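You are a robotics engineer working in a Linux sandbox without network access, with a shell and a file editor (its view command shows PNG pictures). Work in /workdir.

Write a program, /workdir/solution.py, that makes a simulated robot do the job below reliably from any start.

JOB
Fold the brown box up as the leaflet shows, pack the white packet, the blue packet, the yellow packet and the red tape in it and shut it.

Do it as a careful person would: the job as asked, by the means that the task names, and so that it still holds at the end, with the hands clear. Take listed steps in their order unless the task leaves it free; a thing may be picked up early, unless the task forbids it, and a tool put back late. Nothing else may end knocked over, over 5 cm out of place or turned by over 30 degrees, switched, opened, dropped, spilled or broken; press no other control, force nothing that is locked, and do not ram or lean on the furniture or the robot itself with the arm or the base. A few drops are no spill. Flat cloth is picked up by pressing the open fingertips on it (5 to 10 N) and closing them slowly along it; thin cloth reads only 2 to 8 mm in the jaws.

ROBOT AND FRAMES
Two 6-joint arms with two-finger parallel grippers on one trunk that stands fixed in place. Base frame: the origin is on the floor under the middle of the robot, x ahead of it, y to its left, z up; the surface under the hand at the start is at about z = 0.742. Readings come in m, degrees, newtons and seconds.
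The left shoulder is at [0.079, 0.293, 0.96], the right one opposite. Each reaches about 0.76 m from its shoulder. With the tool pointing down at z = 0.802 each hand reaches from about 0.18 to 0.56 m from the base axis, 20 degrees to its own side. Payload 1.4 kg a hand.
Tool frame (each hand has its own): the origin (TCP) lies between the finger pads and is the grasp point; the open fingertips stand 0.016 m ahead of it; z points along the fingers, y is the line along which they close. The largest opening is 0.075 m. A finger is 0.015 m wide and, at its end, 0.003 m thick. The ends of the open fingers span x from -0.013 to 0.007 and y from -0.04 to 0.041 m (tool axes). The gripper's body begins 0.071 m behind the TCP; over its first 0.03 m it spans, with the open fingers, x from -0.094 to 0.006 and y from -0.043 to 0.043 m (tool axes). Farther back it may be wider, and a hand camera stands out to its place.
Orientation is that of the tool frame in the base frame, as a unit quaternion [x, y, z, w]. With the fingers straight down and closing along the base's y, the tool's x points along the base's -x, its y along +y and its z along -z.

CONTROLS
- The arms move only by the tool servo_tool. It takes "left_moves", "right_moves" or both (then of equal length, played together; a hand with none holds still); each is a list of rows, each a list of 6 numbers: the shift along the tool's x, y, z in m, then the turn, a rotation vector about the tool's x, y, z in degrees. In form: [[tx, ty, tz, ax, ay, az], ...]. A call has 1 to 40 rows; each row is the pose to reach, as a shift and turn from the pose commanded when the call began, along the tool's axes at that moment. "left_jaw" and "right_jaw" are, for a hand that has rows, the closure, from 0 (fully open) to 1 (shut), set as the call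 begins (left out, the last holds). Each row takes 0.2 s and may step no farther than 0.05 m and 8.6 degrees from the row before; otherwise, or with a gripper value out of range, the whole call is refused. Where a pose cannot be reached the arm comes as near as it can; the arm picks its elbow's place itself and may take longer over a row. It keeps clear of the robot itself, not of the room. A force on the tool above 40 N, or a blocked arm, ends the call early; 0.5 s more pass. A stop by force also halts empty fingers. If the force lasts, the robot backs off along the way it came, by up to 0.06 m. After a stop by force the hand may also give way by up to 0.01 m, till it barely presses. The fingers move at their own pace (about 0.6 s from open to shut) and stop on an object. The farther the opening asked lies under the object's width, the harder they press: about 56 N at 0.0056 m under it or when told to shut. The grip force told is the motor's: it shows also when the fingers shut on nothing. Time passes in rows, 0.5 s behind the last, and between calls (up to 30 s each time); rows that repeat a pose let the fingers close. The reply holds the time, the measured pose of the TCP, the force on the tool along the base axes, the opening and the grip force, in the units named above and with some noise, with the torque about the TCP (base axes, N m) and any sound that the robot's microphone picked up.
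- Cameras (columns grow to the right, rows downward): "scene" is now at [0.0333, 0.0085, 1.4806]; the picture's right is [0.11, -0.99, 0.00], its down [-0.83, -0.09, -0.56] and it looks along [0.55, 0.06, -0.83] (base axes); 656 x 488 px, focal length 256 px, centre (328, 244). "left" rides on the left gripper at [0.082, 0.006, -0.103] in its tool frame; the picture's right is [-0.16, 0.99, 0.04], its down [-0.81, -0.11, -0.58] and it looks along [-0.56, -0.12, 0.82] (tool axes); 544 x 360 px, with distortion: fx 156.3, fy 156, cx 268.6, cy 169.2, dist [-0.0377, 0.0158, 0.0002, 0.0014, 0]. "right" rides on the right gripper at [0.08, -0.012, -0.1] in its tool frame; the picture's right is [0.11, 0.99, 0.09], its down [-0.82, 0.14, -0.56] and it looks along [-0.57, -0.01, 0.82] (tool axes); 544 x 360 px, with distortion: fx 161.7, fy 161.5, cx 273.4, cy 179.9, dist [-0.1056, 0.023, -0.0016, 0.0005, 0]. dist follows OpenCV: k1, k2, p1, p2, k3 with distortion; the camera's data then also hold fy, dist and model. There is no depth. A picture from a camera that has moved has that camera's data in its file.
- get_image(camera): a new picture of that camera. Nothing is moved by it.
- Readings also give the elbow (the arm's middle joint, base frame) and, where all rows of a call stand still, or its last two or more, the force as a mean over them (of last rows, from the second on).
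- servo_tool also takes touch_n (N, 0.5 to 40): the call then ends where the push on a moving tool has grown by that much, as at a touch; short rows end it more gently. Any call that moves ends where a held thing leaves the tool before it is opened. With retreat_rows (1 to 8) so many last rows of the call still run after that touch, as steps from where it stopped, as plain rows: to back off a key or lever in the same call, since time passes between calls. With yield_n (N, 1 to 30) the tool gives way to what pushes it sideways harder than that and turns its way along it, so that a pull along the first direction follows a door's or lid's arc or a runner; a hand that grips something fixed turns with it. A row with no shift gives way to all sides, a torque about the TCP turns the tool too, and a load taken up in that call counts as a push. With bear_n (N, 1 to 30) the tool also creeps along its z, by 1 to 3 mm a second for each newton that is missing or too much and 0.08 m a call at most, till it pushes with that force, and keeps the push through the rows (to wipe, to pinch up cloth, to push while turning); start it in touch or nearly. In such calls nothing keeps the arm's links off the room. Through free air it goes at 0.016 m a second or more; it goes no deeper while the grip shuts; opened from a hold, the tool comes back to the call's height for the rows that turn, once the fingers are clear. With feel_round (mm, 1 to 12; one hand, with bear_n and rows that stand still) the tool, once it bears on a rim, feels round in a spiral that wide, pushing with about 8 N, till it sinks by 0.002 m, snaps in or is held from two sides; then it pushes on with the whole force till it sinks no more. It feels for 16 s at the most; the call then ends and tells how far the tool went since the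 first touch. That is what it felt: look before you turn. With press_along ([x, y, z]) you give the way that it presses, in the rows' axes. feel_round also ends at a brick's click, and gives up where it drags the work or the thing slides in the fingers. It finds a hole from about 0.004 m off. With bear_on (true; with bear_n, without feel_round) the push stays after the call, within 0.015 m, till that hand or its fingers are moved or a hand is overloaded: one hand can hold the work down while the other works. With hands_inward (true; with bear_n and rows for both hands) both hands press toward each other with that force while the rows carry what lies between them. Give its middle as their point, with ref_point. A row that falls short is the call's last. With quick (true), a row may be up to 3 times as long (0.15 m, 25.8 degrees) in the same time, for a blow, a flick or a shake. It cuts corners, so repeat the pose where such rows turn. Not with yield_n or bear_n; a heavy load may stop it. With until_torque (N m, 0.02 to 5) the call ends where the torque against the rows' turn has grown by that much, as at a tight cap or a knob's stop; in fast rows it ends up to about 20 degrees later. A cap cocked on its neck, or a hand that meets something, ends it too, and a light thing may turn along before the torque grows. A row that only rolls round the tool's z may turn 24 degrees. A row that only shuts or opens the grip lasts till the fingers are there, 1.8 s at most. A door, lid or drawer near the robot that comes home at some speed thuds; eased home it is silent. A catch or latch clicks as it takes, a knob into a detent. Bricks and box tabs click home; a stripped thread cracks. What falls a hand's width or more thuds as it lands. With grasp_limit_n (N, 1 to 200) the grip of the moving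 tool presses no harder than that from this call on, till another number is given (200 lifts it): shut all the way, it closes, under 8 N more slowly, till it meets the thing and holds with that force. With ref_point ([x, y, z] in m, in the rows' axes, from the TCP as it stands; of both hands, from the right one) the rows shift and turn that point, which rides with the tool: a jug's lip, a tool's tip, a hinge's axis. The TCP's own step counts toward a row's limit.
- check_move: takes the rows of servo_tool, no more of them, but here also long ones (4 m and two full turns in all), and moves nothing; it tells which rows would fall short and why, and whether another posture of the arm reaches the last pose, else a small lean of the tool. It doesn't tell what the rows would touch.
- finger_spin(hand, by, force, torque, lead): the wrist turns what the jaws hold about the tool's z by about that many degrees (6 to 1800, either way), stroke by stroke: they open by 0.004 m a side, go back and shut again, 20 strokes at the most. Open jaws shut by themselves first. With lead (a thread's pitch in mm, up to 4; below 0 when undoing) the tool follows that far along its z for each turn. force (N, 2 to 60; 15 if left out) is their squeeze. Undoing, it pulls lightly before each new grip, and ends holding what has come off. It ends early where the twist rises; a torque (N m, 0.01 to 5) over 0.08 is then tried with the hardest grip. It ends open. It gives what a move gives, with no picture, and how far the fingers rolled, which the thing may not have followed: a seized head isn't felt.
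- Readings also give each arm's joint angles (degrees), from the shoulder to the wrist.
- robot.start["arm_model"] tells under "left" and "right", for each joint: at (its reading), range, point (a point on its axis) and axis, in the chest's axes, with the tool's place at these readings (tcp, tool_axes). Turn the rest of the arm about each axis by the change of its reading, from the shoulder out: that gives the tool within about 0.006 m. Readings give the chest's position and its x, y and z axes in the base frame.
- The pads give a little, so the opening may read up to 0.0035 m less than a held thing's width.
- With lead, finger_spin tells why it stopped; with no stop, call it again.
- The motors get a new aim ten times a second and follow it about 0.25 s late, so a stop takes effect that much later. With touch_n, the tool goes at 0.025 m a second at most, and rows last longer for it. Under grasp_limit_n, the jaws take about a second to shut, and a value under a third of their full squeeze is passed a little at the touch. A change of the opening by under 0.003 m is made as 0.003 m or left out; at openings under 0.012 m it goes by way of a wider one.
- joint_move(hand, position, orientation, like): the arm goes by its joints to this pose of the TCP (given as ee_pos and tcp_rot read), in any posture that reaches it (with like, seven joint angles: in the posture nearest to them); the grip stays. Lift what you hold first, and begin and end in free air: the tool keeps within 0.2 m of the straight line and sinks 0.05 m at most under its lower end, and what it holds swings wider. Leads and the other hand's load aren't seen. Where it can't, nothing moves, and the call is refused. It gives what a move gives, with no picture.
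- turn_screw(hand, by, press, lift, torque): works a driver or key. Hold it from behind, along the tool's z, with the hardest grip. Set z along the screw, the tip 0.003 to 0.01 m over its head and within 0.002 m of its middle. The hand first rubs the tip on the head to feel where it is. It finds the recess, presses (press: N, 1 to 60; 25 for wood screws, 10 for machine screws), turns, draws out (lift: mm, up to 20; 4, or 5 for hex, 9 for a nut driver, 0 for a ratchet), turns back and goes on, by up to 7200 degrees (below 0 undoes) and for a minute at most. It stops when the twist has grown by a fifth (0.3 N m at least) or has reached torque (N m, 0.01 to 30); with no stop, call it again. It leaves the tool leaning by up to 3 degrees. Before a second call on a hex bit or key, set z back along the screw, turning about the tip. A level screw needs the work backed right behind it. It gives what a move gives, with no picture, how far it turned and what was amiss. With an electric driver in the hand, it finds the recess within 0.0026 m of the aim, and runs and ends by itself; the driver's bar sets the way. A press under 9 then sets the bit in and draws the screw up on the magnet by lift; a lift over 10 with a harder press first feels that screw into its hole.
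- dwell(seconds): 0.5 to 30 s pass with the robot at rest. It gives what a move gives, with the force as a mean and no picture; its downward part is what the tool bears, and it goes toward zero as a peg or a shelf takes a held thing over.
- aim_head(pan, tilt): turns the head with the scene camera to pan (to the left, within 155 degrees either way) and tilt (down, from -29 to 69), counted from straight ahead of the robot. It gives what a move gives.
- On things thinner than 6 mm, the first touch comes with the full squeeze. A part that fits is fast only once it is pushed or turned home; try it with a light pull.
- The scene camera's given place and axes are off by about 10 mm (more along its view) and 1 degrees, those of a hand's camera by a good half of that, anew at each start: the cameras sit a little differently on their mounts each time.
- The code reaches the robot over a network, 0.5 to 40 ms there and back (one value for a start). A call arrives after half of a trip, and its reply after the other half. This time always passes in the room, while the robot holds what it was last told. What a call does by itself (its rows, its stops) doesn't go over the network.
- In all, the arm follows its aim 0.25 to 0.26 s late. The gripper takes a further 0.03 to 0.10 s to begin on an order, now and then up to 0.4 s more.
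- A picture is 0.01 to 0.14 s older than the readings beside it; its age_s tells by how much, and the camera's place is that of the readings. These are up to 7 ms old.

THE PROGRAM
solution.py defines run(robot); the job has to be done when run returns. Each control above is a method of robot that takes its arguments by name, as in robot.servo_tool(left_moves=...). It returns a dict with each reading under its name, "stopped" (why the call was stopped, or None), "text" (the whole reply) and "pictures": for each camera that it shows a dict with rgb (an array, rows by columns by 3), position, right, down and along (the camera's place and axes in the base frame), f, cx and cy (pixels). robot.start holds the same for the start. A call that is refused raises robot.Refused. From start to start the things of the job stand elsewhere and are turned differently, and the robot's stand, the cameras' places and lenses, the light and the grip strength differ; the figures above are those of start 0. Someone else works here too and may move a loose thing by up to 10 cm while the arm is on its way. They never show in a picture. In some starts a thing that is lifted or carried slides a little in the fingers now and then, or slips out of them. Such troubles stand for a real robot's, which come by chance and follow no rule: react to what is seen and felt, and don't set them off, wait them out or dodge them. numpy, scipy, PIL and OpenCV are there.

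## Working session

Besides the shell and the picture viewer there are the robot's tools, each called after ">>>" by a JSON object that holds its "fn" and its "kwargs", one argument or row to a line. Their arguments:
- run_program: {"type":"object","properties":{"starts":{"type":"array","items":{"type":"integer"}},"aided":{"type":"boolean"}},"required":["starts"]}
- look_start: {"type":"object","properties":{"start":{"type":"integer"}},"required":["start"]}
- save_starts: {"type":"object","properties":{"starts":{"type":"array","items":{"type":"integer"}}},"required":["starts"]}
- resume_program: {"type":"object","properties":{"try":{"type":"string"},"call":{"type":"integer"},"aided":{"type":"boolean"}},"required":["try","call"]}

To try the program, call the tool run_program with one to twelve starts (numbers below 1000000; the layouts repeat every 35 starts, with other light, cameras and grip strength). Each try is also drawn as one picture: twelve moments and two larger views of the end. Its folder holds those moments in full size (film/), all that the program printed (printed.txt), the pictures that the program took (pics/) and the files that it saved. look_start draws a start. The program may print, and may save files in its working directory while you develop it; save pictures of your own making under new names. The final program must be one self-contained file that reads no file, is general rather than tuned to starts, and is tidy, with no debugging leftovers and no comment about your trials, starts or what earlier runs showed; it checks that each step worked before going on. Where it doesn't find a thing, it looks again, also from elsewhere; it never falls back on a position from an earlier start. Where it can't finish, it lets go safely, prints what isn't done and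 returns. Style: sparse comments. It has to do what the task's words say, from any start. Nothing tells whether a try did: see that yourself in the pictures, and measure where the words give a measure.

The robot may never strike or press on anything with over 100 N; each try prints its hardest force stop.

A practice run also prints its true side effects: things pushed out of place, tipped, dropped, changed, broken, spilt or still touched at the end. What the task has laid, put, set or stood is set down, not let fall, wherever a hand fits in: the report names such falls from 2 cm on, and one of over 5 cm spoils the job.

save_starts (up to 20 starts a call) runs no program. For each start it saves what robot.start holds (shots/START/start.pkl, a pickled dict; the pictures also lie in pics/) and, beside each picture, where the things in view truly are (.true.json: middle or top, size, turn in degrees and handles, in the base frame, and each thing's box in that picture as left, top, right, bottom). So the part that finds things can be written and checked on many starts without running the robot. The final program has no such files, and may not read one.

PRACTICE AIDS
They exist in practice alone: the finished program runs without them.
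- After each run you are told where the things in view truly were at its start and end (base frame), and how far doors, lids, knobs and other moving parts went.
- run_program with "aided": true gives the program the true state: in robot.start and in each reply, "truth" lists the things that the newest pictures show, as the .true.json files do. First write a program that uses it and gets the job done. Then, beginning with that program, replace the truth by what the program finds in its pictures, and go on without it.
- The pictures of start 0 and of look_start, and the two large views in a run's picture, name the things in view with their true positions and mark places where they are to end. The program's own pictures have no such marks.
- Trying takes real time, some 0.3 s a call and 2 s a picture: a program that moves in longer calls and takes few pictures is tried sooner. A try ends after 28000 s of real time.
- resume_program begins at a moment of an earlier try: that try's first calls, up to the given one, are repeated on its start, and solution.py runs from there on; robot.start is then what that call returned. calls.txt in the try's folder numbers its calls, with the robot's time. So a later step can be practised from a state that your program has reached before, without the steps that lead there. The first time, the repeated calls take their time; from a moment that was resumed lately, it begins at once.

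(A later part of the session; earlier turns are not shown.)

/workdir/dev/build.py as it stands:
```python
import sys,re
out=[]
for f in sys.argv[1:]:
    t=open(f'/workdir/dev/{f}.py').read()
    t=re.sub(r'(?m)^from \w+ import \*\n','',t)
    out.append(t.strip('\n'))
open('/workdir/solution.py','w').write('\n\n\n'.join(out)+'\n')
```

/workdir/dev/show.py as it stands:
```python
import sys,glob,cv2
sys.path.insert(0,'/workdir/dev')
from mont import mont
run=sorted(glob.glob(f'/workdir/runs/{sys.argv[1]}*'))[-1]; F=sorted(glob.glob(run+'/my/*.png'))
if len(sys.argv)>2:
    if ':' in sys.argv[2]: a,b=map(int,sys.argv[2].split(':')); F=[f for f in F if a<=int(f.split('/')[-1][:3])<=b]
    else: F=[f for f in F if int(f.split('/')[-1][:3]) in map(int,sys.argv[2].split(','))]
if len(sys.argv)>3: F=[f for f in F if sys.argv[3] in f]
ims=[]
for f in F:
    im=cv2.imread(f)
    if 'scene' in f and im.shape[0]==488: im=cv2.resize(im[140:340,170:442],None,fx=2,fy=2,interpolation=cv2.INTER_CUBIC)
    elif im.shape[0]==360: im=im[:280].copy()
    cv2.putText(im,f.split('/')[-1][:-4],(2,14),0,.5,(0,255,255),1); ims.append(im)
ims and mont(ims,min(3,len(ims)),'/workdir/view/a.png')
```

```bash
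cd /workdir && ls && wc -l dev/*.py && cat dev/b.sh dev/last.sh
```

```text
dev
pics
runs
shots
solution.py
start0
view
  120 dev/arm.py
   51 dev/arm0.py
   58 dev/body.py
    7 dev/build.py
   72 dev/cal1.py
   45 dev/cal2.py
   37 dev/cal3.py
   11 dev/cam.py
   86 dev/carton.py
   76 dev/dbg.py
  170 dev/fold.py
   20 dev/geo.py
   77 dev/kin.py
    8 dev/mont.py
  151 dev/plan.py
  158 dev/rig0.py
   15 dev/show.py
   23 dev/t1.py
   29 dev/t2.py
   14 dev/t3.py
    9 dev/t4.py
   13 dev/t5.py
   16 dev/t6.py
   14 dev/t7.py
   34 dev/t8.py
   34 dev/t9.py
  158 dev/vis0.py
   33 dev/x1.py
   22 dev/x2.py
   17 dev/x3.py
   48 dev/x_cal.py
 1626 total
cd /workdir/dev; python3 build.py kin arm body carton vis0 rig0 plan fold dbg $1 && python3 -m pyflakes /workdir/solution.py 2>/dev/null | head; python3 -c "import ast;ast.parse(open('/workdir/solution.py').read())"
cd /workdir; d=$(ls -d runs/* | tail -1); cat $d/log.txt | cut -c1-220; python3 dev/show.py $(basename $d) $@
```

```bash
cd /workdir && cat dev/kin.py dev/arm.py dev/body.py dev/carton.py
```

```text
from itertools import product

import cv2
import numpy as np
from scipy import ndimage
from scipy.optimize import least_squares
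from scipy.spatial import ConvexHull
from scipy.spatial.distance import cdist
from scipy.spatial.transform import Rotation

MM = 0.001
EX, EY, UP = np.eye(3)


class Failed(Exception):
    pass


# ---------------------------------------------------------------- geometry


def unit(v):
    v = np.asarray(v, float)
    return v / np.maximum(np.linalg.norm(v, axis=-1, keepdims=True), 1e-12)


def sind(degrees):
    return np.sin(np.radians(degrees))


def cosd(degrees):
    return np.cos(np.radians(degrees))


def turn(vector):
    """Rotation matrix of a rotation vector in degrees."""
    return cv2.Rodrigues(np.radians(np.asarray(vector, float)))[0]


def turn_vector(matrix):
    return Rotation.from_matrix(matrix).as_rotvec(degrees=True)


def frame(position=(0, 0, 0), axes=np.eye(3)):
    pose = np.eye(4)
    pose[:3, :3], pose[:3, 3] = axes, position
    return pose


def invert(pose):
    return frame(-pose[:3, :3].T @ pose[:3, 3], pose[:3, :3].T)


def apply(pose, points):
    return np.asarray(points, float) @ pose[:3, :3].T + pose[:3, 3]


def about(point, axis, degrees):
    """The motion that turns about a line."""
    axes = turn(np.asarray(axis, float) * degrees)
    return frame(point - axes @ point, axes)


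def nudge(six):
    """A small motion, from three shifts in mm and three turns in degrees."""
    return frame(np.asarray(six[:3]) * MM, turn(six[3:6]))


def blend(a, b, share):
    spin = turn_vector(a[:3, :3].T @ b[:3, :3])
    return frame(a[:3, 3] + share * (b[:3, 3] - a[:3, 3]), a[:3, :3] @ turn(share * spin))


def gap(a, b):
    """Distance (m) and angle (degrees) between two poses."""
    cosine = (np.trace(a[:3, :3].T @ b[:3, :3]) - 1) / 2
    return np.linalg.norm(a[:3, 3] - b[:3, 3]), np.degrees(np.arccos(np.clip(cosine, -1, 1)))
from kin import *

# ---------------------------------------------------------------- arms

JOINTS = [0, 1, 3, 4, 5, 6]
SQUARE = np.array([0.0, 0.0, 90.0, 90.0, 90.0, 0.0])
STRAIGHTEST = 32.0
DOWN = np.diag([-1.0, 1.0, -1.0])
TIP = frame([0, 0, 0.016])
SAG = np.array([0, 0.07, 0.02, 0.5, 0.5, 0.5])  # degrees per N m
SOFTNESS = np.degrees(1 / np.array([80.0, 80, 80, 10, 10, 10]))
FRICTION = np.array([0.17, 0.38, 0.26, 0.2, 0.2, 0.2])  # degrees of lag


class Arm:
    """One arm with its calibration. Its poses are those of the point between the fingertips."""

    def __init__(self, name, model, chest):
        self.name = name
        self.range = np.array(model["range"])[JOINTS]
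        self.range[2, 0] = STRAIGHTEST
        self.points, self.axes = [], []
        pose = frame(chest)
        for j, angle in zip(JOINTS, SQUARE):
            point, axis = np.array(model["point"][j]), unit(model["axis"][j])
            self.points.append(apply(pose, point))
            self.axes.append(np.round(pose[:3, :3] @ axis))
            pose = pose @ about(point, axis, angle - model["at"][j])
        tool_axes = np.round(pose[:3, :3] @ np.array(model["tool_axes"]).T)
        self.tool = frame(apply(pose, model["tcp"]), tool_axes) @ TIP
        self.wrist = np.array([*self.points[3][:2], self.points[4][2]])
        self.offsets, self.foot, self.mount = np.zeros(6), np.eye(4), np.eye(4)
        self.shift = np.zeros(3)
        self.aim = self.read = self.goal = None
        self.push, self.lead = np.zeros(6), np.zeros(6)
        self.opening, self.force = 0.075, np.zeros(3)

    def links(self, angles):
        poses, pose = [], np.eye(4)
        for point, axis, angle in zip(self.points, self.axes, angles - SQUARE):
            pose = pose @ about(point, axis, angle)
            poses.append(pose)
        return poses

    def forward(self, angles):
        return self.links(angles)[-1] @ self.tool

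    def inverse(self, pose):
        """Joint angles for a pose, and their least distance from a limit."""
        foot, shoulder, elbow, fore = self.points[:4]
        motion = pose @ invert(self.tool)
        wrist = apply(motion, self.wrist) - foot
        heading = np.arctan2(wrist[1], wrist[0])
        m = turn(-np.degrees(heading) * UP) @ motion[:3, :3]
        pitch, roll = np.arctan2(m[0, 2], m[2, 2]), np.arctan2(m[1, 0], m[1, 1])
        lean = -np.arcsin(np.clip(m[1, 2], -1, 1))
        drop = fore[2] - self.wrist[2]
        out = np.hypot(*wrist[:2]) + drop * np.sin(pitch) - (shoulder - foot)[0]
        high = wrist[2] + drop * np.cos(pitch) - (shoulder - foot)[2]
        upper, lower = np.linalg.norm(elbow - shoulder), np.linalg.norm(fore - elbow)
        cosine = (out ** 2 + high ** 2 - upper ** 2 - lower ** 2) / (2 * upper * lower)
        bend = np.arccos(np.clip(cosine, -1, 1))
        first = np.arctan2(out, high) - np.arctan2(lower * np.sin(bend), upper + lower * np.cos(bend))
        second = bend + np.arctan2((fore - elbow)[2], (fore - elbow)[0])
        angles = np.degrees([heading * self.axes[0][2], first, second, np.pi + pitch - first - second,
                             np.pi / 2 + lean * self.axes[4][0], roll * self.axes[5][2]])
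        return angles, self.margin(angles) - 200 * max(cosine - 1, 0)

    def margin(self, angles):
        return min(np.min(angles - self.range[:, 0]), np.min(self.range[:, 1] - angles))

    def sag(self, angles):
        links, p = self.links(angles), self.points
        middles = [p[0], (p[1] + p[2]) / 2, (p[2] + p[3]) / 2, p[3] + [0.02, 0, -0.05], self.wrist,
                   self.wrist + [-0.01, 0, -0.08]]
        weights = 9.8 * np.array([0, 1.4, 1.0, 0.45, 0.35, 0.6])
        places = np.array([apply(link, middle) for link, middle in zip(links, middles)])
        torques = np.zeros(6)
        for j, link in enumerate(links):
            lever, axis = weights[j:] @ (places[j:] - apply(link, p[j])), link[:3, :3] @ self.axes[j]
            torques[j] = lever[0] * axis[1] - lever[1] * axis[0]
        return SAG * torques

    def base(self, angles):
        """The readings' error as a whole. Its shift dwindles as the arm gets straight."""
        outward = abs(self.shift @ turn(angles[0] * self.axes[0])[:, 0]) / MM
        return frame(self.shift * min(1, 0.415 * max(angles[2] - 14, 1) / max(outward, 0.1))) @ self.foot

    def to_true(self, read):
        angles = self.inverse(read)[0]
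        return self.base(angles) @ self.forward(angles + self.offsets + self.sag(angles))

    def solve(self, pose):
        """The links' true angles for a pose, and their distance from a limit."""
        angles = self.inverse(frame(-self.shift) @ pose)[0]
        for _ in range(2):
            angles, margin = self.inverse(invert(self.base(angles)) @ pose)
        return angles, min(margin, self.margin(angles - self.offsets))

    def torques(self, angles, push):
        links = self.links(angles)
        tip = (links[-1] @ self.tool)[:3, 3]
        return np.array([(np.cross(tip - apply(link, point), push[:3]) + push[3:]) @ link[:3, :3] @ axis
                         for link, point, axis in zip(links, self.points, self.axes)])

    def motors(self, pose, push=np.zeros(6)):
        """The motors' angles for a pose, and what must be added to them to push with a force."""
        angles = self.solve(pose)[0]
        give = self.torques(angles, push) * (SOFTNESS + SAG) if np.any(push) else 0
        return angles - self.offsets - self.sag(angles), give

    def lack(self):
        """The force and torque that the hand lacks to be at its goal."""
        angles = self.solve(self.goal)[0]
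        lag = self.motors(self.goal)[0] + SAG * self.torques(angles, self.push) - self.inverse(self.read)[0]
        return np.linalg.lstsq(np.array([self.torques(angles, way) for way in np.eye(6)]).T, lag / SOFTNESS, rcond=None)[0]

    @property
    def pose(self):
        return self.to_true(self.read)
from arm import *

# ---------------------------------------------------------------- the robot's shape


def corners(xs, ys, zs):
    return np.array([[x, y, z] for x in xs for y in ys for z in zs], float)


FINGER = np.vstack([corners((-7.5, 7.5), (0, 3), [0]), corners((-60, 7.5), (0, 22), [-72])]) * MM
PALM = np.vstack([corners((-94, 7), (-48, 48), (-87, -112)), corners((-88, 7), (-22, 22), [-70])]) * MM
KNUCKLE = np.vstack([corners((-44, 7.5), (0, 17), [-48]), corners((-90, 7.5), (0, 26), (-70, -87))]) * MM
CAMERA = np.vstack([corners((66, 100), (-20, 20), (-104, -140)), corners([0], (-12, 12), (-125, -150))]) * MM
PLATE = np.array([[-0.06, -0.4, 0.875], [0.12, 0.4, 0.895]])


class Solid:
    def __init__(self, points):
        self.points, self.planes = points, np.unique(ConvexHull(points).equations.round(6), axis=0)

    def distance(self, points):
        return np.min((points @ self.planes[:, :3].T + self.planes[:, 3]).max(1), initial=1)


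JAW_PARTS, HAND_PARTS = [Solid(FINGER), Solid(KNUCKLE)], [Solid(PALM), Solid(CAMERA)]


class Shape:
    """An arm in one posture: its hand as convex solids, the rest as a chain of balls."""

    RADII = np.r_[[0.042] * 7, [0.04] * 7, [0.036] * 6]

    def __init__(self, arm, angles, opening, base=np.eye(4)):
        links = base @ np.array(arm.links(angles))
        self.pose, self.opening = links[5] @ arm.tool, opening
        shoulder, elbow, fore = (apply(links[j], arm.points[j]) for j in (1, 2, 3))
        wrist, palm = apply(links[3], arm.wrist), apply(self.pose, [-0.044, 0, -0.135])
        self.balls = np.vstack([np.linspace(shoulder, elbow, 7),
                                np.linspace(apply(links[2], arm.points[2] + [0.03, 0, 0.055]), fore, 7),
                                np.linspace(wrist, palm, 3), apply(links[3], arm.wrist + [[0, 0, 0.035], [0.035, 0, 0], [0.03, 0, 0.04]])])
        jaw = np.vstack([FINGER, KNUCKLE]) + EY * opening / 2
        self.corners = apply(self.pose, np.vstack([jaw[:4], jaw[:4] * [1, -1, 1], jaw[4:], jaw[4:] * [1, -1, 1], PALM, CAMERA]))

    def distance(self, points, fingers=True):
        local = apply(invert(self.pose), points)
        local = local[np.linalg.norm(local - [0, 0, -0.08], axis=1) < 0.18]
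        folded = np.c_[local[:, 0], np.abs(local[:, 1]) - self.opening / 2, local[:, 2]]
        return min(*(part.distance(local) for part in HAND_PARTS), *(part.distance(folded) for part in JAW_PARTS[not fingers:]),
                   np.min(cdist(points, self.balls) - self.RADII, initial=1))

    def from_block(self, block):
        def away(points):
            return np.linalg.norm(points - np.clip(points, *block), axis=1)
        return min(away(self.corners).min(), (away(self.balls) - self.RADII)[2:].min())

    def from_arm(self, other):
        return min(self.distance(other.corners), other.distance(self.corners),
                   self.distance(other.balls) - 0.04, other.distance(self.balls) - 0.04)
from body import *

# ---------------------------------------------------------------- the box

CARD = 3.0


def mirrored(half):
    return np.vstack([half, (np.array(half) * [-1, 1])[::-1]])


def rim(polygon, step=5):
    """Points (mm) along a counter-clockwise polygon, with the directions of its edges."""
    points, ways = [], []
    for a, b in zip(polygon, np.roll(polygon, -1, 0)):
        count = int(np.linalg.norm(b - a) / step)
        for k in range(count if count > 1 else 0):
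            points.append([*(a + (b - a) * (k + 0.5) / count), 0])
            ways.append([*unit(b - a), 0])
    return np.array(points), np.array(ways)


class Panel:
    """A part of the blank, in mm as it lies flat. Its hinge's frame has x along the crease and y out into the panel."""

    def __init__(self, parent, crease, out, outline):
        self.parent, self.outline = parent, np.array(outline, float)
        self.hinge = frame(np.r_[crease, 0] * MM, np.stack([np.cross(out, UP), out, UP], 1))
        self.length = np.max((self.outline - crease) @ out[:2])
        edges = np.roll(self.outline, -1, 0) - self.outline
        normals = unit(edges[:, ::-1] * [1, -1])
        self.lines = np.c_[normals, -(normals * self.outline).sum(1)]
        grid = corners(*(np.arange(a, b, 12) for a, b in zip(self.outline.min(0), self.outline.max(0))), [0])
        self.points = np.vstack([rim(self.outline, 8)[0], np.c_[self.outline, 0 * edges[:, 0]],
                                 grid[self.outside(grid) < -5]]) * MM

    def outside(self, points):
        return (points[..., :2] @ self.lines[:, :2].T + self.lines[:, 2]).max(-1)


def cut_blank():
    panels = {
        "floor": Panel(None, (0, 0), EY, mirrored([[91.5, -96.6], [91.5, 96.6]])),
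        "front wall": Panel("floor", (0, -96.6), -EY, mirrored([[93, -147.7], [93, -96.6]])),
        "wall top": Panel("front wall", (0, -147.7), -EY, mirrored([[88.7, -154.3], [88.7, -147.7]])),
        "inner wall": Panel("wall top", (0, -154.3), -EY, mirrored([[86.3, -205], [88.7, -154.3]])),
        "back wall": Panel("floor", (0, 96.6), EY, mirrored([[92, 96.6], [92, 147.6]])),
        "lid": Panel("back wall", (0, 147.6), EY, mirrored([[87.5, 147.6], [87.5, 330]])),
        "flap": Panel("lid", (0, 330), EY, mirrored([[83.5, 330], [71, 373]]))}
    for side, sign in (("right ", 1), ("left ", -1)):
        for name, parent, crease, out, outline in (
                ("side", "floor", (91.5, 0), EX, [[91.5, -93], [142.5, -93], [142.5, 93], [91.5, 93]]),
                ("front ear", side + "side", (118, -93), -EY, [[94.5, -154.5], [130, -154.5], [141, -133], [141, -93], [94.5, -93]]),
                ("back ear", side + "side", (118, 93), EY, [[94.5, 93], [141, 93], [141, 131], [130, 151], [94.5, 151]]),
                ("wing", "lid", (87.5, 253), EX, [[87.5, 152], [100, 157], [112, 168], [122, 182], [131, 200], [131, 307], [87.5, 323]])):
            flip = np.array([sign, 1])
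            panels[side + name] = Panel(parent, crease * flip, out * [sign, 1, 1], (outline * flip)[::sign])
    return panels


PANELS = cut_blank()


class Carton:
    """The box: the pose of its floor and the angles of its creases."""

    def __init__(self, pose, angles=None):
        self.pose, self.angles, self.frames = pose, {**dict.fromkeys(PANELS, 0.0), **(angles or {})}, {None: pose}
        for name, panel in PANELS.items():
            self.frames[name] = self.frames[panel.parent] @ about(panel.hinge[:3, 3], panel.hinge[:3, 0], self.angles[name])

    def bent(self, angles):
        return Carton(self.pose, {**self.angles, **angles})

    def moved(self, motion):
        return Carton(motion @ self.pose, self.angles)

    def crease(self, name):
        """A panel's hinge, length and angle. The two creases of the wall's top count as one."""
        panel = PANELS["wall top" if name == "inner wall" else name]
        hinge = self.frames[panel.parent] @ panel.hinge
        edge = apply(invert(hinge) @ self.frames[name] @ PANELS[name].hinge, PANELS[name].length * MM * EY) / MM
        return hinge, np.hypot(*edge[1:]), np.degrees(np.arctan2(-edge[1], edge[2])) + 90

    def cloud(self, names=PANELS):
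        return np.vstack([np.zeros((0, 3))] + [apply(self.frames[name], PANELS[name].points) for name in names])
```

```bash
cd /workdir && cat dev/vis0.py dev/rig0.py
```

```text
from carton import *

# ---------------------------------------------------------------- pictures


class View:
    """A picture with its camera."""

    def __init__(self, picture):
        self.rgb = np.asarray(picture["rgb"], np.float32)
        self.focal = np.array([picture["f"], picture.get("fy", picture["f"])])
        self.centre = np.array([picture["cx"], picture["cy"]]) - 0.5
        self.dist = np.array(picture.get("dist", np.zeros(5)), float)
        u, _, v = np.linalg.svd(np.stack([picture["right"], picture["down"], picture["along"]], 1))
        self.given = self.pose = frame(picture["position"], u @ v)
        self.arm = self.hand = self.angles = None
        self.hidden = np.zeros(self.rgb.shape[:2], np.uint8)

    def pixels(self, local):
        depth = np.maximum(local[..., 2], 1e-3)
        x, y = local[..., 0] / depth, local[..., 1] / depth
        k1, k2, p1, p2, k3 = self.dist
        r = np.minimum(x * x + y * y, 9)
        scale = 1 + r * (k1 + r * (k2 + r * k3))
        return self.centre + self.focal * np.stack([x * scale + 2 * p1 * x * y + p2 * (r + 2 * x * x),
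                                                    y * scale + 2 * p2 * x * y + p1 * (r + 2 * y * y)], -1)

    def project(self, points):
        return self.pixels(apply(invert(self.pose), points))

    def shows(self, local, border=4):
        pixels = self.pixels(local)
        framed = np.all((pixels > border) & (pixels < np.array(self.rgb.shape[1::-1]) - border), -1)
        return framed & (local[..., 2] > 0.02) & (np.hypot(local[..., 0], local[..., 1]) < 2 * local[..., 2])


def sample(image, pixels):
    pixels = np.asarray(pixels, np.float32)
    if pixels.ndim == 2:
        return sample(image, pixels[None])[0]
    return cv2.remap(image, pixels[..., 0], pixels[..., 1], cv2.INTER_LINEAR, borderMode=cv2.BORDER_REPLICATE)


OUTLINE = mirrored([
    [32, -205], [34, -208], [66, -208], [68, -205], [86.3, -205], [88.7, -154.5], [130, -154.5], [141, -133],
    [141, -93], [142.5, -93], [142.5, 93], [141, 93], [141, 131], [130, 151], [88, 152], [100, 157], [112, 168],
    [122, 182], [131, 200], [131, 307], [88, 323], [83.5, 330], [71, 373]])


def top_view(view, height, x_range, y_range, step):
    xs, ys = np.meshgrid(np.arange(*x_range, step), np.arange(*y_range, step), indexing="ij")
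    points = np.stack([xs, ys, np.full_like(xs, height)], -1)
    return sample(view.rgb, view.project(points)), points


def search_blank(view, height):
    """The rough pose of the flat blank anywhere in the view, and how well its outline matches."""
    step = 0.004
    image, points = top_view(view, height, (-0.2, 1.1), (-0.95, 0.85), step)
    warmth = cv2.GaussianBlur((image[..., 0] - image[..., 2]) / (image.sum(2) + 30), (0, 0), 1.5)
    slope = np.stack(np.gradient(warmth), -1)
    slope /= np.linalg.norm(slope, axis=2, keepdims=True) + 0.01
    edge, ways = rim(OUTLINE, 8)
    middle, best = np.array([0, 80, 0]), (-1, None)
    for yaw in range(0, 360, 2):
        axes = turn(yaw * UP)
        cells = np.round((edge - middle) @ axes.T * MM / step).astype(int) + 80
        score = sum(slope[i:i - 161, j:j - 161] @ inward[:2].astype(np.float32)
                    for (i, j, _), inward in zip(cells, np.cross(UP, ways) @ axes.T)) / len(cells)
        i, j = np.unravel_index(score.argmax(), score.shape)
        if score[i, j] > best[0]:
            best = score[i, j], frame(points[i + 80, j + 80] - axes @ middle * MM, axes)
    return best[1], best[0]


def trace_blank(view, box, reaches):
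    """Fits the flat blank's outline. Gives its pose in the camera's frame with the covariance, or None."""
    pose = invert(view.pose) @ box
    inner = apply(pose, [[x, y, 0] for x in np.linspace(-0.06, 0.06, 9) for y in np.linspace(-0.15, 0.3, 30)])
    if view.shows(inner).sum() < 20:
        return None
    colours = sample(view.rgb, view.pixels(inner[view.shows(inner)]))
    card = np.median(colours[colours.sum(1) >= 0.6 * np.percentile(colours.sum(1), 85)], 0)
    warmth = (view.rgb[..., 0] - view.rgb[..., 2]) / max(card[0] - card[2], 20)
    points, ways = rim(OUTLINE)
    points = (points + 1.5 * UP) * MM
    for reach in reaches:
        local = apply(pose, points)
        pixels = view.pixels(local)
        along = unit(view.pixels(apply(pose, points + ways * MM)) - pixels)
        normals = along[:, ::-1] * [-1, 1]
        steps = np.arange(-reach - 2, reach + 2.1, 0.5)
        lines = pixels[:, None] + steps[:, None] * normals[:, None]
        profile = sum(sample(warmth, lines + k * along[:, None]) for k in (-1, 0, 1)) / 3
        fall = -2 * ndimage.gaussian_filter1d(profile, 1.5, axis=1, order=1)
        peak, row = fall[:, 4:-4].argmax(1) + 4, np.arange(len(points))
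        before, top, after = fall[row, peak - 1], fall[row, peak], fall[row, peak + 1]
        shift = steps[peak] + 0.25 * np.clip((before - after) / (before - 2 * top + after - 1e-9), -2, 2)
        found = pixels + shift[:, None] * normals
        good = view.shows(local) & (top > 0.1) & (top >= before) & (top >= after) & (sample(view.hidden, found) == 0)
        if good.sum() < 60:
            return None
        trace = points[good], found[good], normals[good]
        fit = least_squares(lambda x: np.r_[misfit(view, nudge(x) @ pose, trace), x[:3] * reach * 0.03],
                            np.zeros(6), loss="cauchy", f_scale=max(reach / 6, 0.4))
        pose = nudge(fit.x) @ pose
    close = np.abs(misfit(view, pose, trace)) < 0.7
    if close.sum() < max(60, 0.6 * (view.shows(local) & (sample(view.hidden, pixels) == 0)).sum()):
        return None
    slopes = np.stack([misfit(view, nudge(0.1 * e) @ pose, trace) - misfit(view, pose, trace) for e in np.eye(6)], 1)
    return pose, np.linalg.inv(100 * slopes[close].T @ slopes[close])


def misfit(view, pose, trace):
    points, found, normals = trace
    return ((view.pixels(apply(pose, points)) - found) * normals).sum(1)


def six(pose):
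    return np.r_[pose[:3, 3] / MM, turn_vector(pose[:3, :3])]


PLAY = np.array([0.12, 0.06, 0.06, 0.15, 0.15, 0.2])


def calibrate(arms, box, traced):
    """Fits the arms' errors, the cameras' mounts and the blank's pose to the traced views."""
    arm_spread = [0.6, 0.6, 0.5, 3, 2, 4, 3, 4, 9, 0.4, 0.3, 0.3, 20, 20, 10, 0.3, 0.6, 0.05]
    spread = np.array(2 * arm_spread + [8, 8, 18, 1, 1, 1] + [40, 40, 15, 5])

    def camera(view, head, play=0):
        arm = view.arm
        if arm is None:
            return view.given @ head
        return arm.base(view.angles) @ arm.forward(view.angles + arm.offsets + play) @ arm.bracket @ arm.mount

    weights = []
    for view, (_, doubt) in traced:
        still = camera(view, np.eye(4))
        moves = np.array([six(invert(camera(view, np.eye(4), play)) @ still) for play in np.diag(PLAY)])
        weights.append(np.linalg.cholesky(np.linalg.inv(doubt + moves.T @ moves)).T)

    def misses(x):
        x = x * spread
        for arm, part in zip(arms, (x[:18], x[18:36])):
            foot = frame(arm.points[0] - 0.03 * UP)
            arm.offsets, arm.mount, arm.shift = part[:6], nudge(part[6:12]), part[12:15] * MM
            arm.foot = foot @ frame(axes=turn(part[15:] - 0.65 * EY)) @ invert(foot)
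        head, place = nudge(x[36:42]), box @ nudge([*x[42:45], 0, 0, x[45]])
        return head, place, np.array([weight @ six(invert(camera(view, head)) @ place @ invert(seen))
                                      for weight, (view, (seen, _)) in zip(weights, traced)])

    def residuals(x):
        seen, homes = misses(x)[2].ravel(), [frame([0.35, arm.points[0][1], 0.85], DOWN) for arm in arms]
        return np.concatenate([seen, x] + [(arm.to_true(home) - home)[:3, 3] / 0.006 for arm, home in zip(arms, homes)])

    x = least_squares(residuals, np.zeros(len(spread)), loss="soft_l1", f_scale=3).x
    return *misses(x), x * spread
from vis0 import *

# ---------------------------------------------------------------- robot

SEEN_FINGER = np.array([[3, 0, 0], [-4, 0, 0], [3, 3, 0], [-4, 3, 0], [8, 0, -70], [8, 34, -70], [-35, 0, -70], [-35, 28, -70], [5, 5, -90], [-60, 0, -90]]) * MM
SEEN_PALM = np.array([[x, y, z] for x in (-94, 8) for y in (-48, 48) for z in (-85, -125)]) * MM


class Rig:
    def __init__(self, robot):
        self.robot = robot
        start = robot.start
        self.arms = [Arm(name, start["arm_model"][name], start["chest position"]) for name in ("left", "right")]
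        self.left, self.right = self.arms
        self.head = np.eye(4)
        self.note(start)
        for arm in self.arms:
            arm.aim = arm.goal = arm.read
            arm.bracket = invert(arm.read) @ View(start["pictures"][arm.name]).given

    def note(self, reply):
        for arm in self.arms:
            axes = Rotation.from_quat(reply[arm.name + "_tcp_rot"]).as_matrix()
            arm.read = frame(reply[arm.name + "_ee_pos"], axes) @ TIP
            arm.opening, arm.force = reply[arm.name + "_opening"], np.array(reply[arm.name + "_wrist_force"])
        return reply

    def look(self, arm=None):
        name = arm.name if arm else "scene"
        view = View(self.robot.get_image(camera=name)["pictures"][name])
        if arm is None:
            view.pose = view.given @ self.head
            return view
        read = view.given @ invert(arm.bracket)
        angles = arm.inverse(read)[0]
        view.arm, view.bracket, view.angles = arm, arm.bracket, angles + arm.sag(angles)
        view.pose = arm.to_true(read) @ arm.bracket @ arm.mount
        to_camera = invert(arm.bracket @ arm.mount)
        for body in (SEEN_PALM, SEEN_FINGER + EY * arm.opening / 2, (SEEN_FINGER + EY * arm.opening / 2) * [1, -1, 1]):
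            cv2.fillConvexPoly(view.hidden, cv2.convexHull(view.pixels(apply(to_camera, body)).astype(np.int32)), 1)
        view.hidden = cv2.dilate(view.hidden, np.ones((15, 15), np.uint8))
        return view

    def jump(self, arm, pose):
        tcp = arm.forward(arm.motors(pose)[0]) @ invert(TIP)
        self.note(self.robot.joint_move(hand=arm.name, position=tcp[:3, 3].tolist(),
                                        orientation=Rotation.from_matrix(tcp[:3, :3]).as_quat().tolist()))
        arm.aim, arm.goal = tcp @ TIP, pose

    def send(self, rows, jaws=None, **options):
        """Plays rows of motor-side poses."""
        count = max(len(r) for r in rows.values())
        rows = {arm: r + [r[-1]] * (count - len(r)) for arm, r in rows.items()}
        for first in range(0, count, 40):
            call = dict(options)
            for arm, poses in rows.items():
                steps = [TIP @ invert(arm.aim) @ pose @ invert(TIP) for pose in poses[first:first + 40]]
                call[arm.name + "_moves"] = [[*map(float, s[:3, 3]), *map(float, turn_vector(s[:3, :3]))] for s in steps]
                if jaws and arm in jaws:
                    call[arm.name + "_jaw"] = float(np.clip(1 - jaws[arm] / 0.075, 0, 1))
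            reply = self.note(self.robot.servo_tool(**call))
            short = reply["stopped"] or "out of reach" in reply["text"]
            for arm, poses in rows.items():
                arm.aim = poses[first:first + 40][-1]
                if short:
                    arm.aim, arm.goal, arm.push = arm.read, arm.pose, np.zeros(6)
            self.robot.moved(self, {a: p[first:first + 40] for a, p in rows.items()}, reply)
            if short:
                break
        return reply

    def move(self, paths, speed=0.08, jaws=None, wait=0, **options):
        """Moves the fingertips in straight lines. A path's entry is a pose, or a pose with the force to push with."""
        paths = {arm: [(arm.goal, arm.push)] + [w if isinstance(w, tuple) else (w, np.zeros(6))
                                                for w in (p if isinstance(p, list) else [p])] for arm, p in paths.items()}
        rows, last = {arm: [] for arm in paths}, {arm: arm.motors(arm.goal)[0] for arm in paths}
        for k in range(1, max(map(len, paths.values()))):
            legs = {arm: (*p[min(k - 1, len(p) - 1)], *p[min(k, len(p) - 1)]) for arm, p in paths.items()}
            count = int(1 + max(max(gap(a, b)[0] / (0.2 * speed), gap(a, b)[1] / 7 + np.linalg.norm(f - g) / 4)
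                                for a, f, b, g in legs.values()))
            for arm, (a, f, b, g) in legs.items():
                for share in np.arange(1, count + 1) / count:
                    arm.goal, arm.push = blend(a, b, share), f + share * (g - f)
                    angles, give = arm.motors(arm.goal, arm.push)
                    arm.lead, last[arm] = np.clip(arm.lead + 2 * (angles - last[arm]), -FRICTION, FRICTION), angles
                    rows[arm].append(arm.forward(angles + give + arm.lead))
        return self.send({arm: r + r[-1:] * wait for arm, r in rows.items()}, jaws, **options)

    def swing(self, arm, pose, route=(), opening=None):
        """Moves by the joints, through the postures of a route."""
        stops = [arm.inverse(arm.aim)[0], *(angles - arm.offsets for angles in route), arm.motors(pose)[0]]
        arm.goal, arm.push, arm.lead = pose, np.zeros(6), np.clip(stops[-1] - stops[-2], -FRICTION, FRICTION)
        stops[-1], rows = stops[-1] + arm.lead, []
        for a, b in zip(stops, stops[1:]):
            for count in range(1, 200):
                poses = [arm.forward(angles) for angles in np.linspace(a, b, count + 1)]
                if all(np.all(np.less(gap(p, q), (0.035, 8))) for p, q in zip(poses, poses[1:])):
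                    break
            rows += poses[1:] + poses[-1:]
        return self.send({arm: rows}, None if opening is None else {arm: opening})

    def settle(self, arm, pose, within=0.001, tries=3):
        for _ in range(tries):
            miss = pose[:3, 3] - arm.pose[:3, 3]
            if np.linalg.norm(miss) < within:
                break
            self.move({arm: frame(miss) @ arm.goal}, wait=1)

    def parked(self, arm):
        side = 1 if arm is self.left else -1
        return frame([0.2, 0.52 * side, 1.0], turn(UP * 55 * side) @ DOWN)

    def survey_poses(self, arm, box):
        """Poses that show the blank to the hand's camera with the joints set as differently as may be."""
        random, found = np.random.default_rng(0), []
        edge = apply(box, rim(OUTLINE, 15)[0] * MM)
        for _ in range(4000):
            place = apply(box, random.uniform([-0.1, -0.22, 0.09], [0.15, 0.3, 0.17]))
            heading = np.degrees(np.arctan2(*(place - arm.points[0])[1::-1]))
            pitch, lean, roll = random.uniform([-55, -40, -95], [15, 40, 95])
            pose = frame(place, turn(heading * UP) @ turn(pitch * EY) @ turn(lean * EX) @ turn(roll * UP) @ DOWN)
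            seen = apply(invert(pose @ arm.bracket), edge)
            x, y = (seen[:, :2] / np.maximum(seen[:, 2:], 1e-3)).T
            if np.mean((np.abs(x) < 1.5) & (y > -0.95) & (y < np.where(np.abs(x) > 0.9, 0.8, 0))) < 0.6:
                continue
            angles, margin = arm.inverse(pose)
            if margin > 6 and apply(pose, [-0.044, 0, -0.18])[0] > 0.2:
                found.append((angles / [20, 25, 30, 25, 25, 60], pose))
            if len(found) == 80:
                break
        chosen = found[:1]
        while len(chosen) < min(7, len(found)):
            chosen.append(max(found, key=lambda f: min(np.linalg.norm(f[0] - c[0]) for c in chosen)))
        return [pose for _, pose in sorted(chosen, key=lambda c: c[0][5])]

    def survey(self):
        for arm in self.arms:
            self.jump(arm, self.parked(arm))
        self.robot.aim_head(pan=-15, tilt=60)
        scene = self.look()
        box, score = search_blank(scene, 0.7435)
        views = [scene]
        for arm in self.arms:
            for pose in self.survey_poses(arm, box):
                self.swing(arm, pose)
                views.append(self.look(arm))
            self.swing(arm, self.parked(arm))
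        for reaches in ((30, 25, 16, 10, 6, 3, 2), (12, 6, 3, 2, 2)):
            traced = [(view, trace_blank(self.place(view), box, reaches if view.arm else (5, 3, 2))) for view in views]
            self.head, box, misses, x = calibrate(self.arms, box, [t for t in traced if t[1]])
        self.box, self.table = Carton(box), box[2, 3] - CARD / 2 * MM
        log('survey', sum(t[1] is not None for t in traced), np.abs(misses).max(), '\n', x[:18], '\n', x[18:36], '\n', x[36:42], box[:3, 3] * 1000, turn_vector(box[:3, :3]))

    def place(self, view):
        arm = view.arm
        view.pose = view.given @ self.head if arm is None else \
            arm.to_true(view.given @ invert(arm.bracket)) @ arm.bracket @ arm.mount
        return view
```

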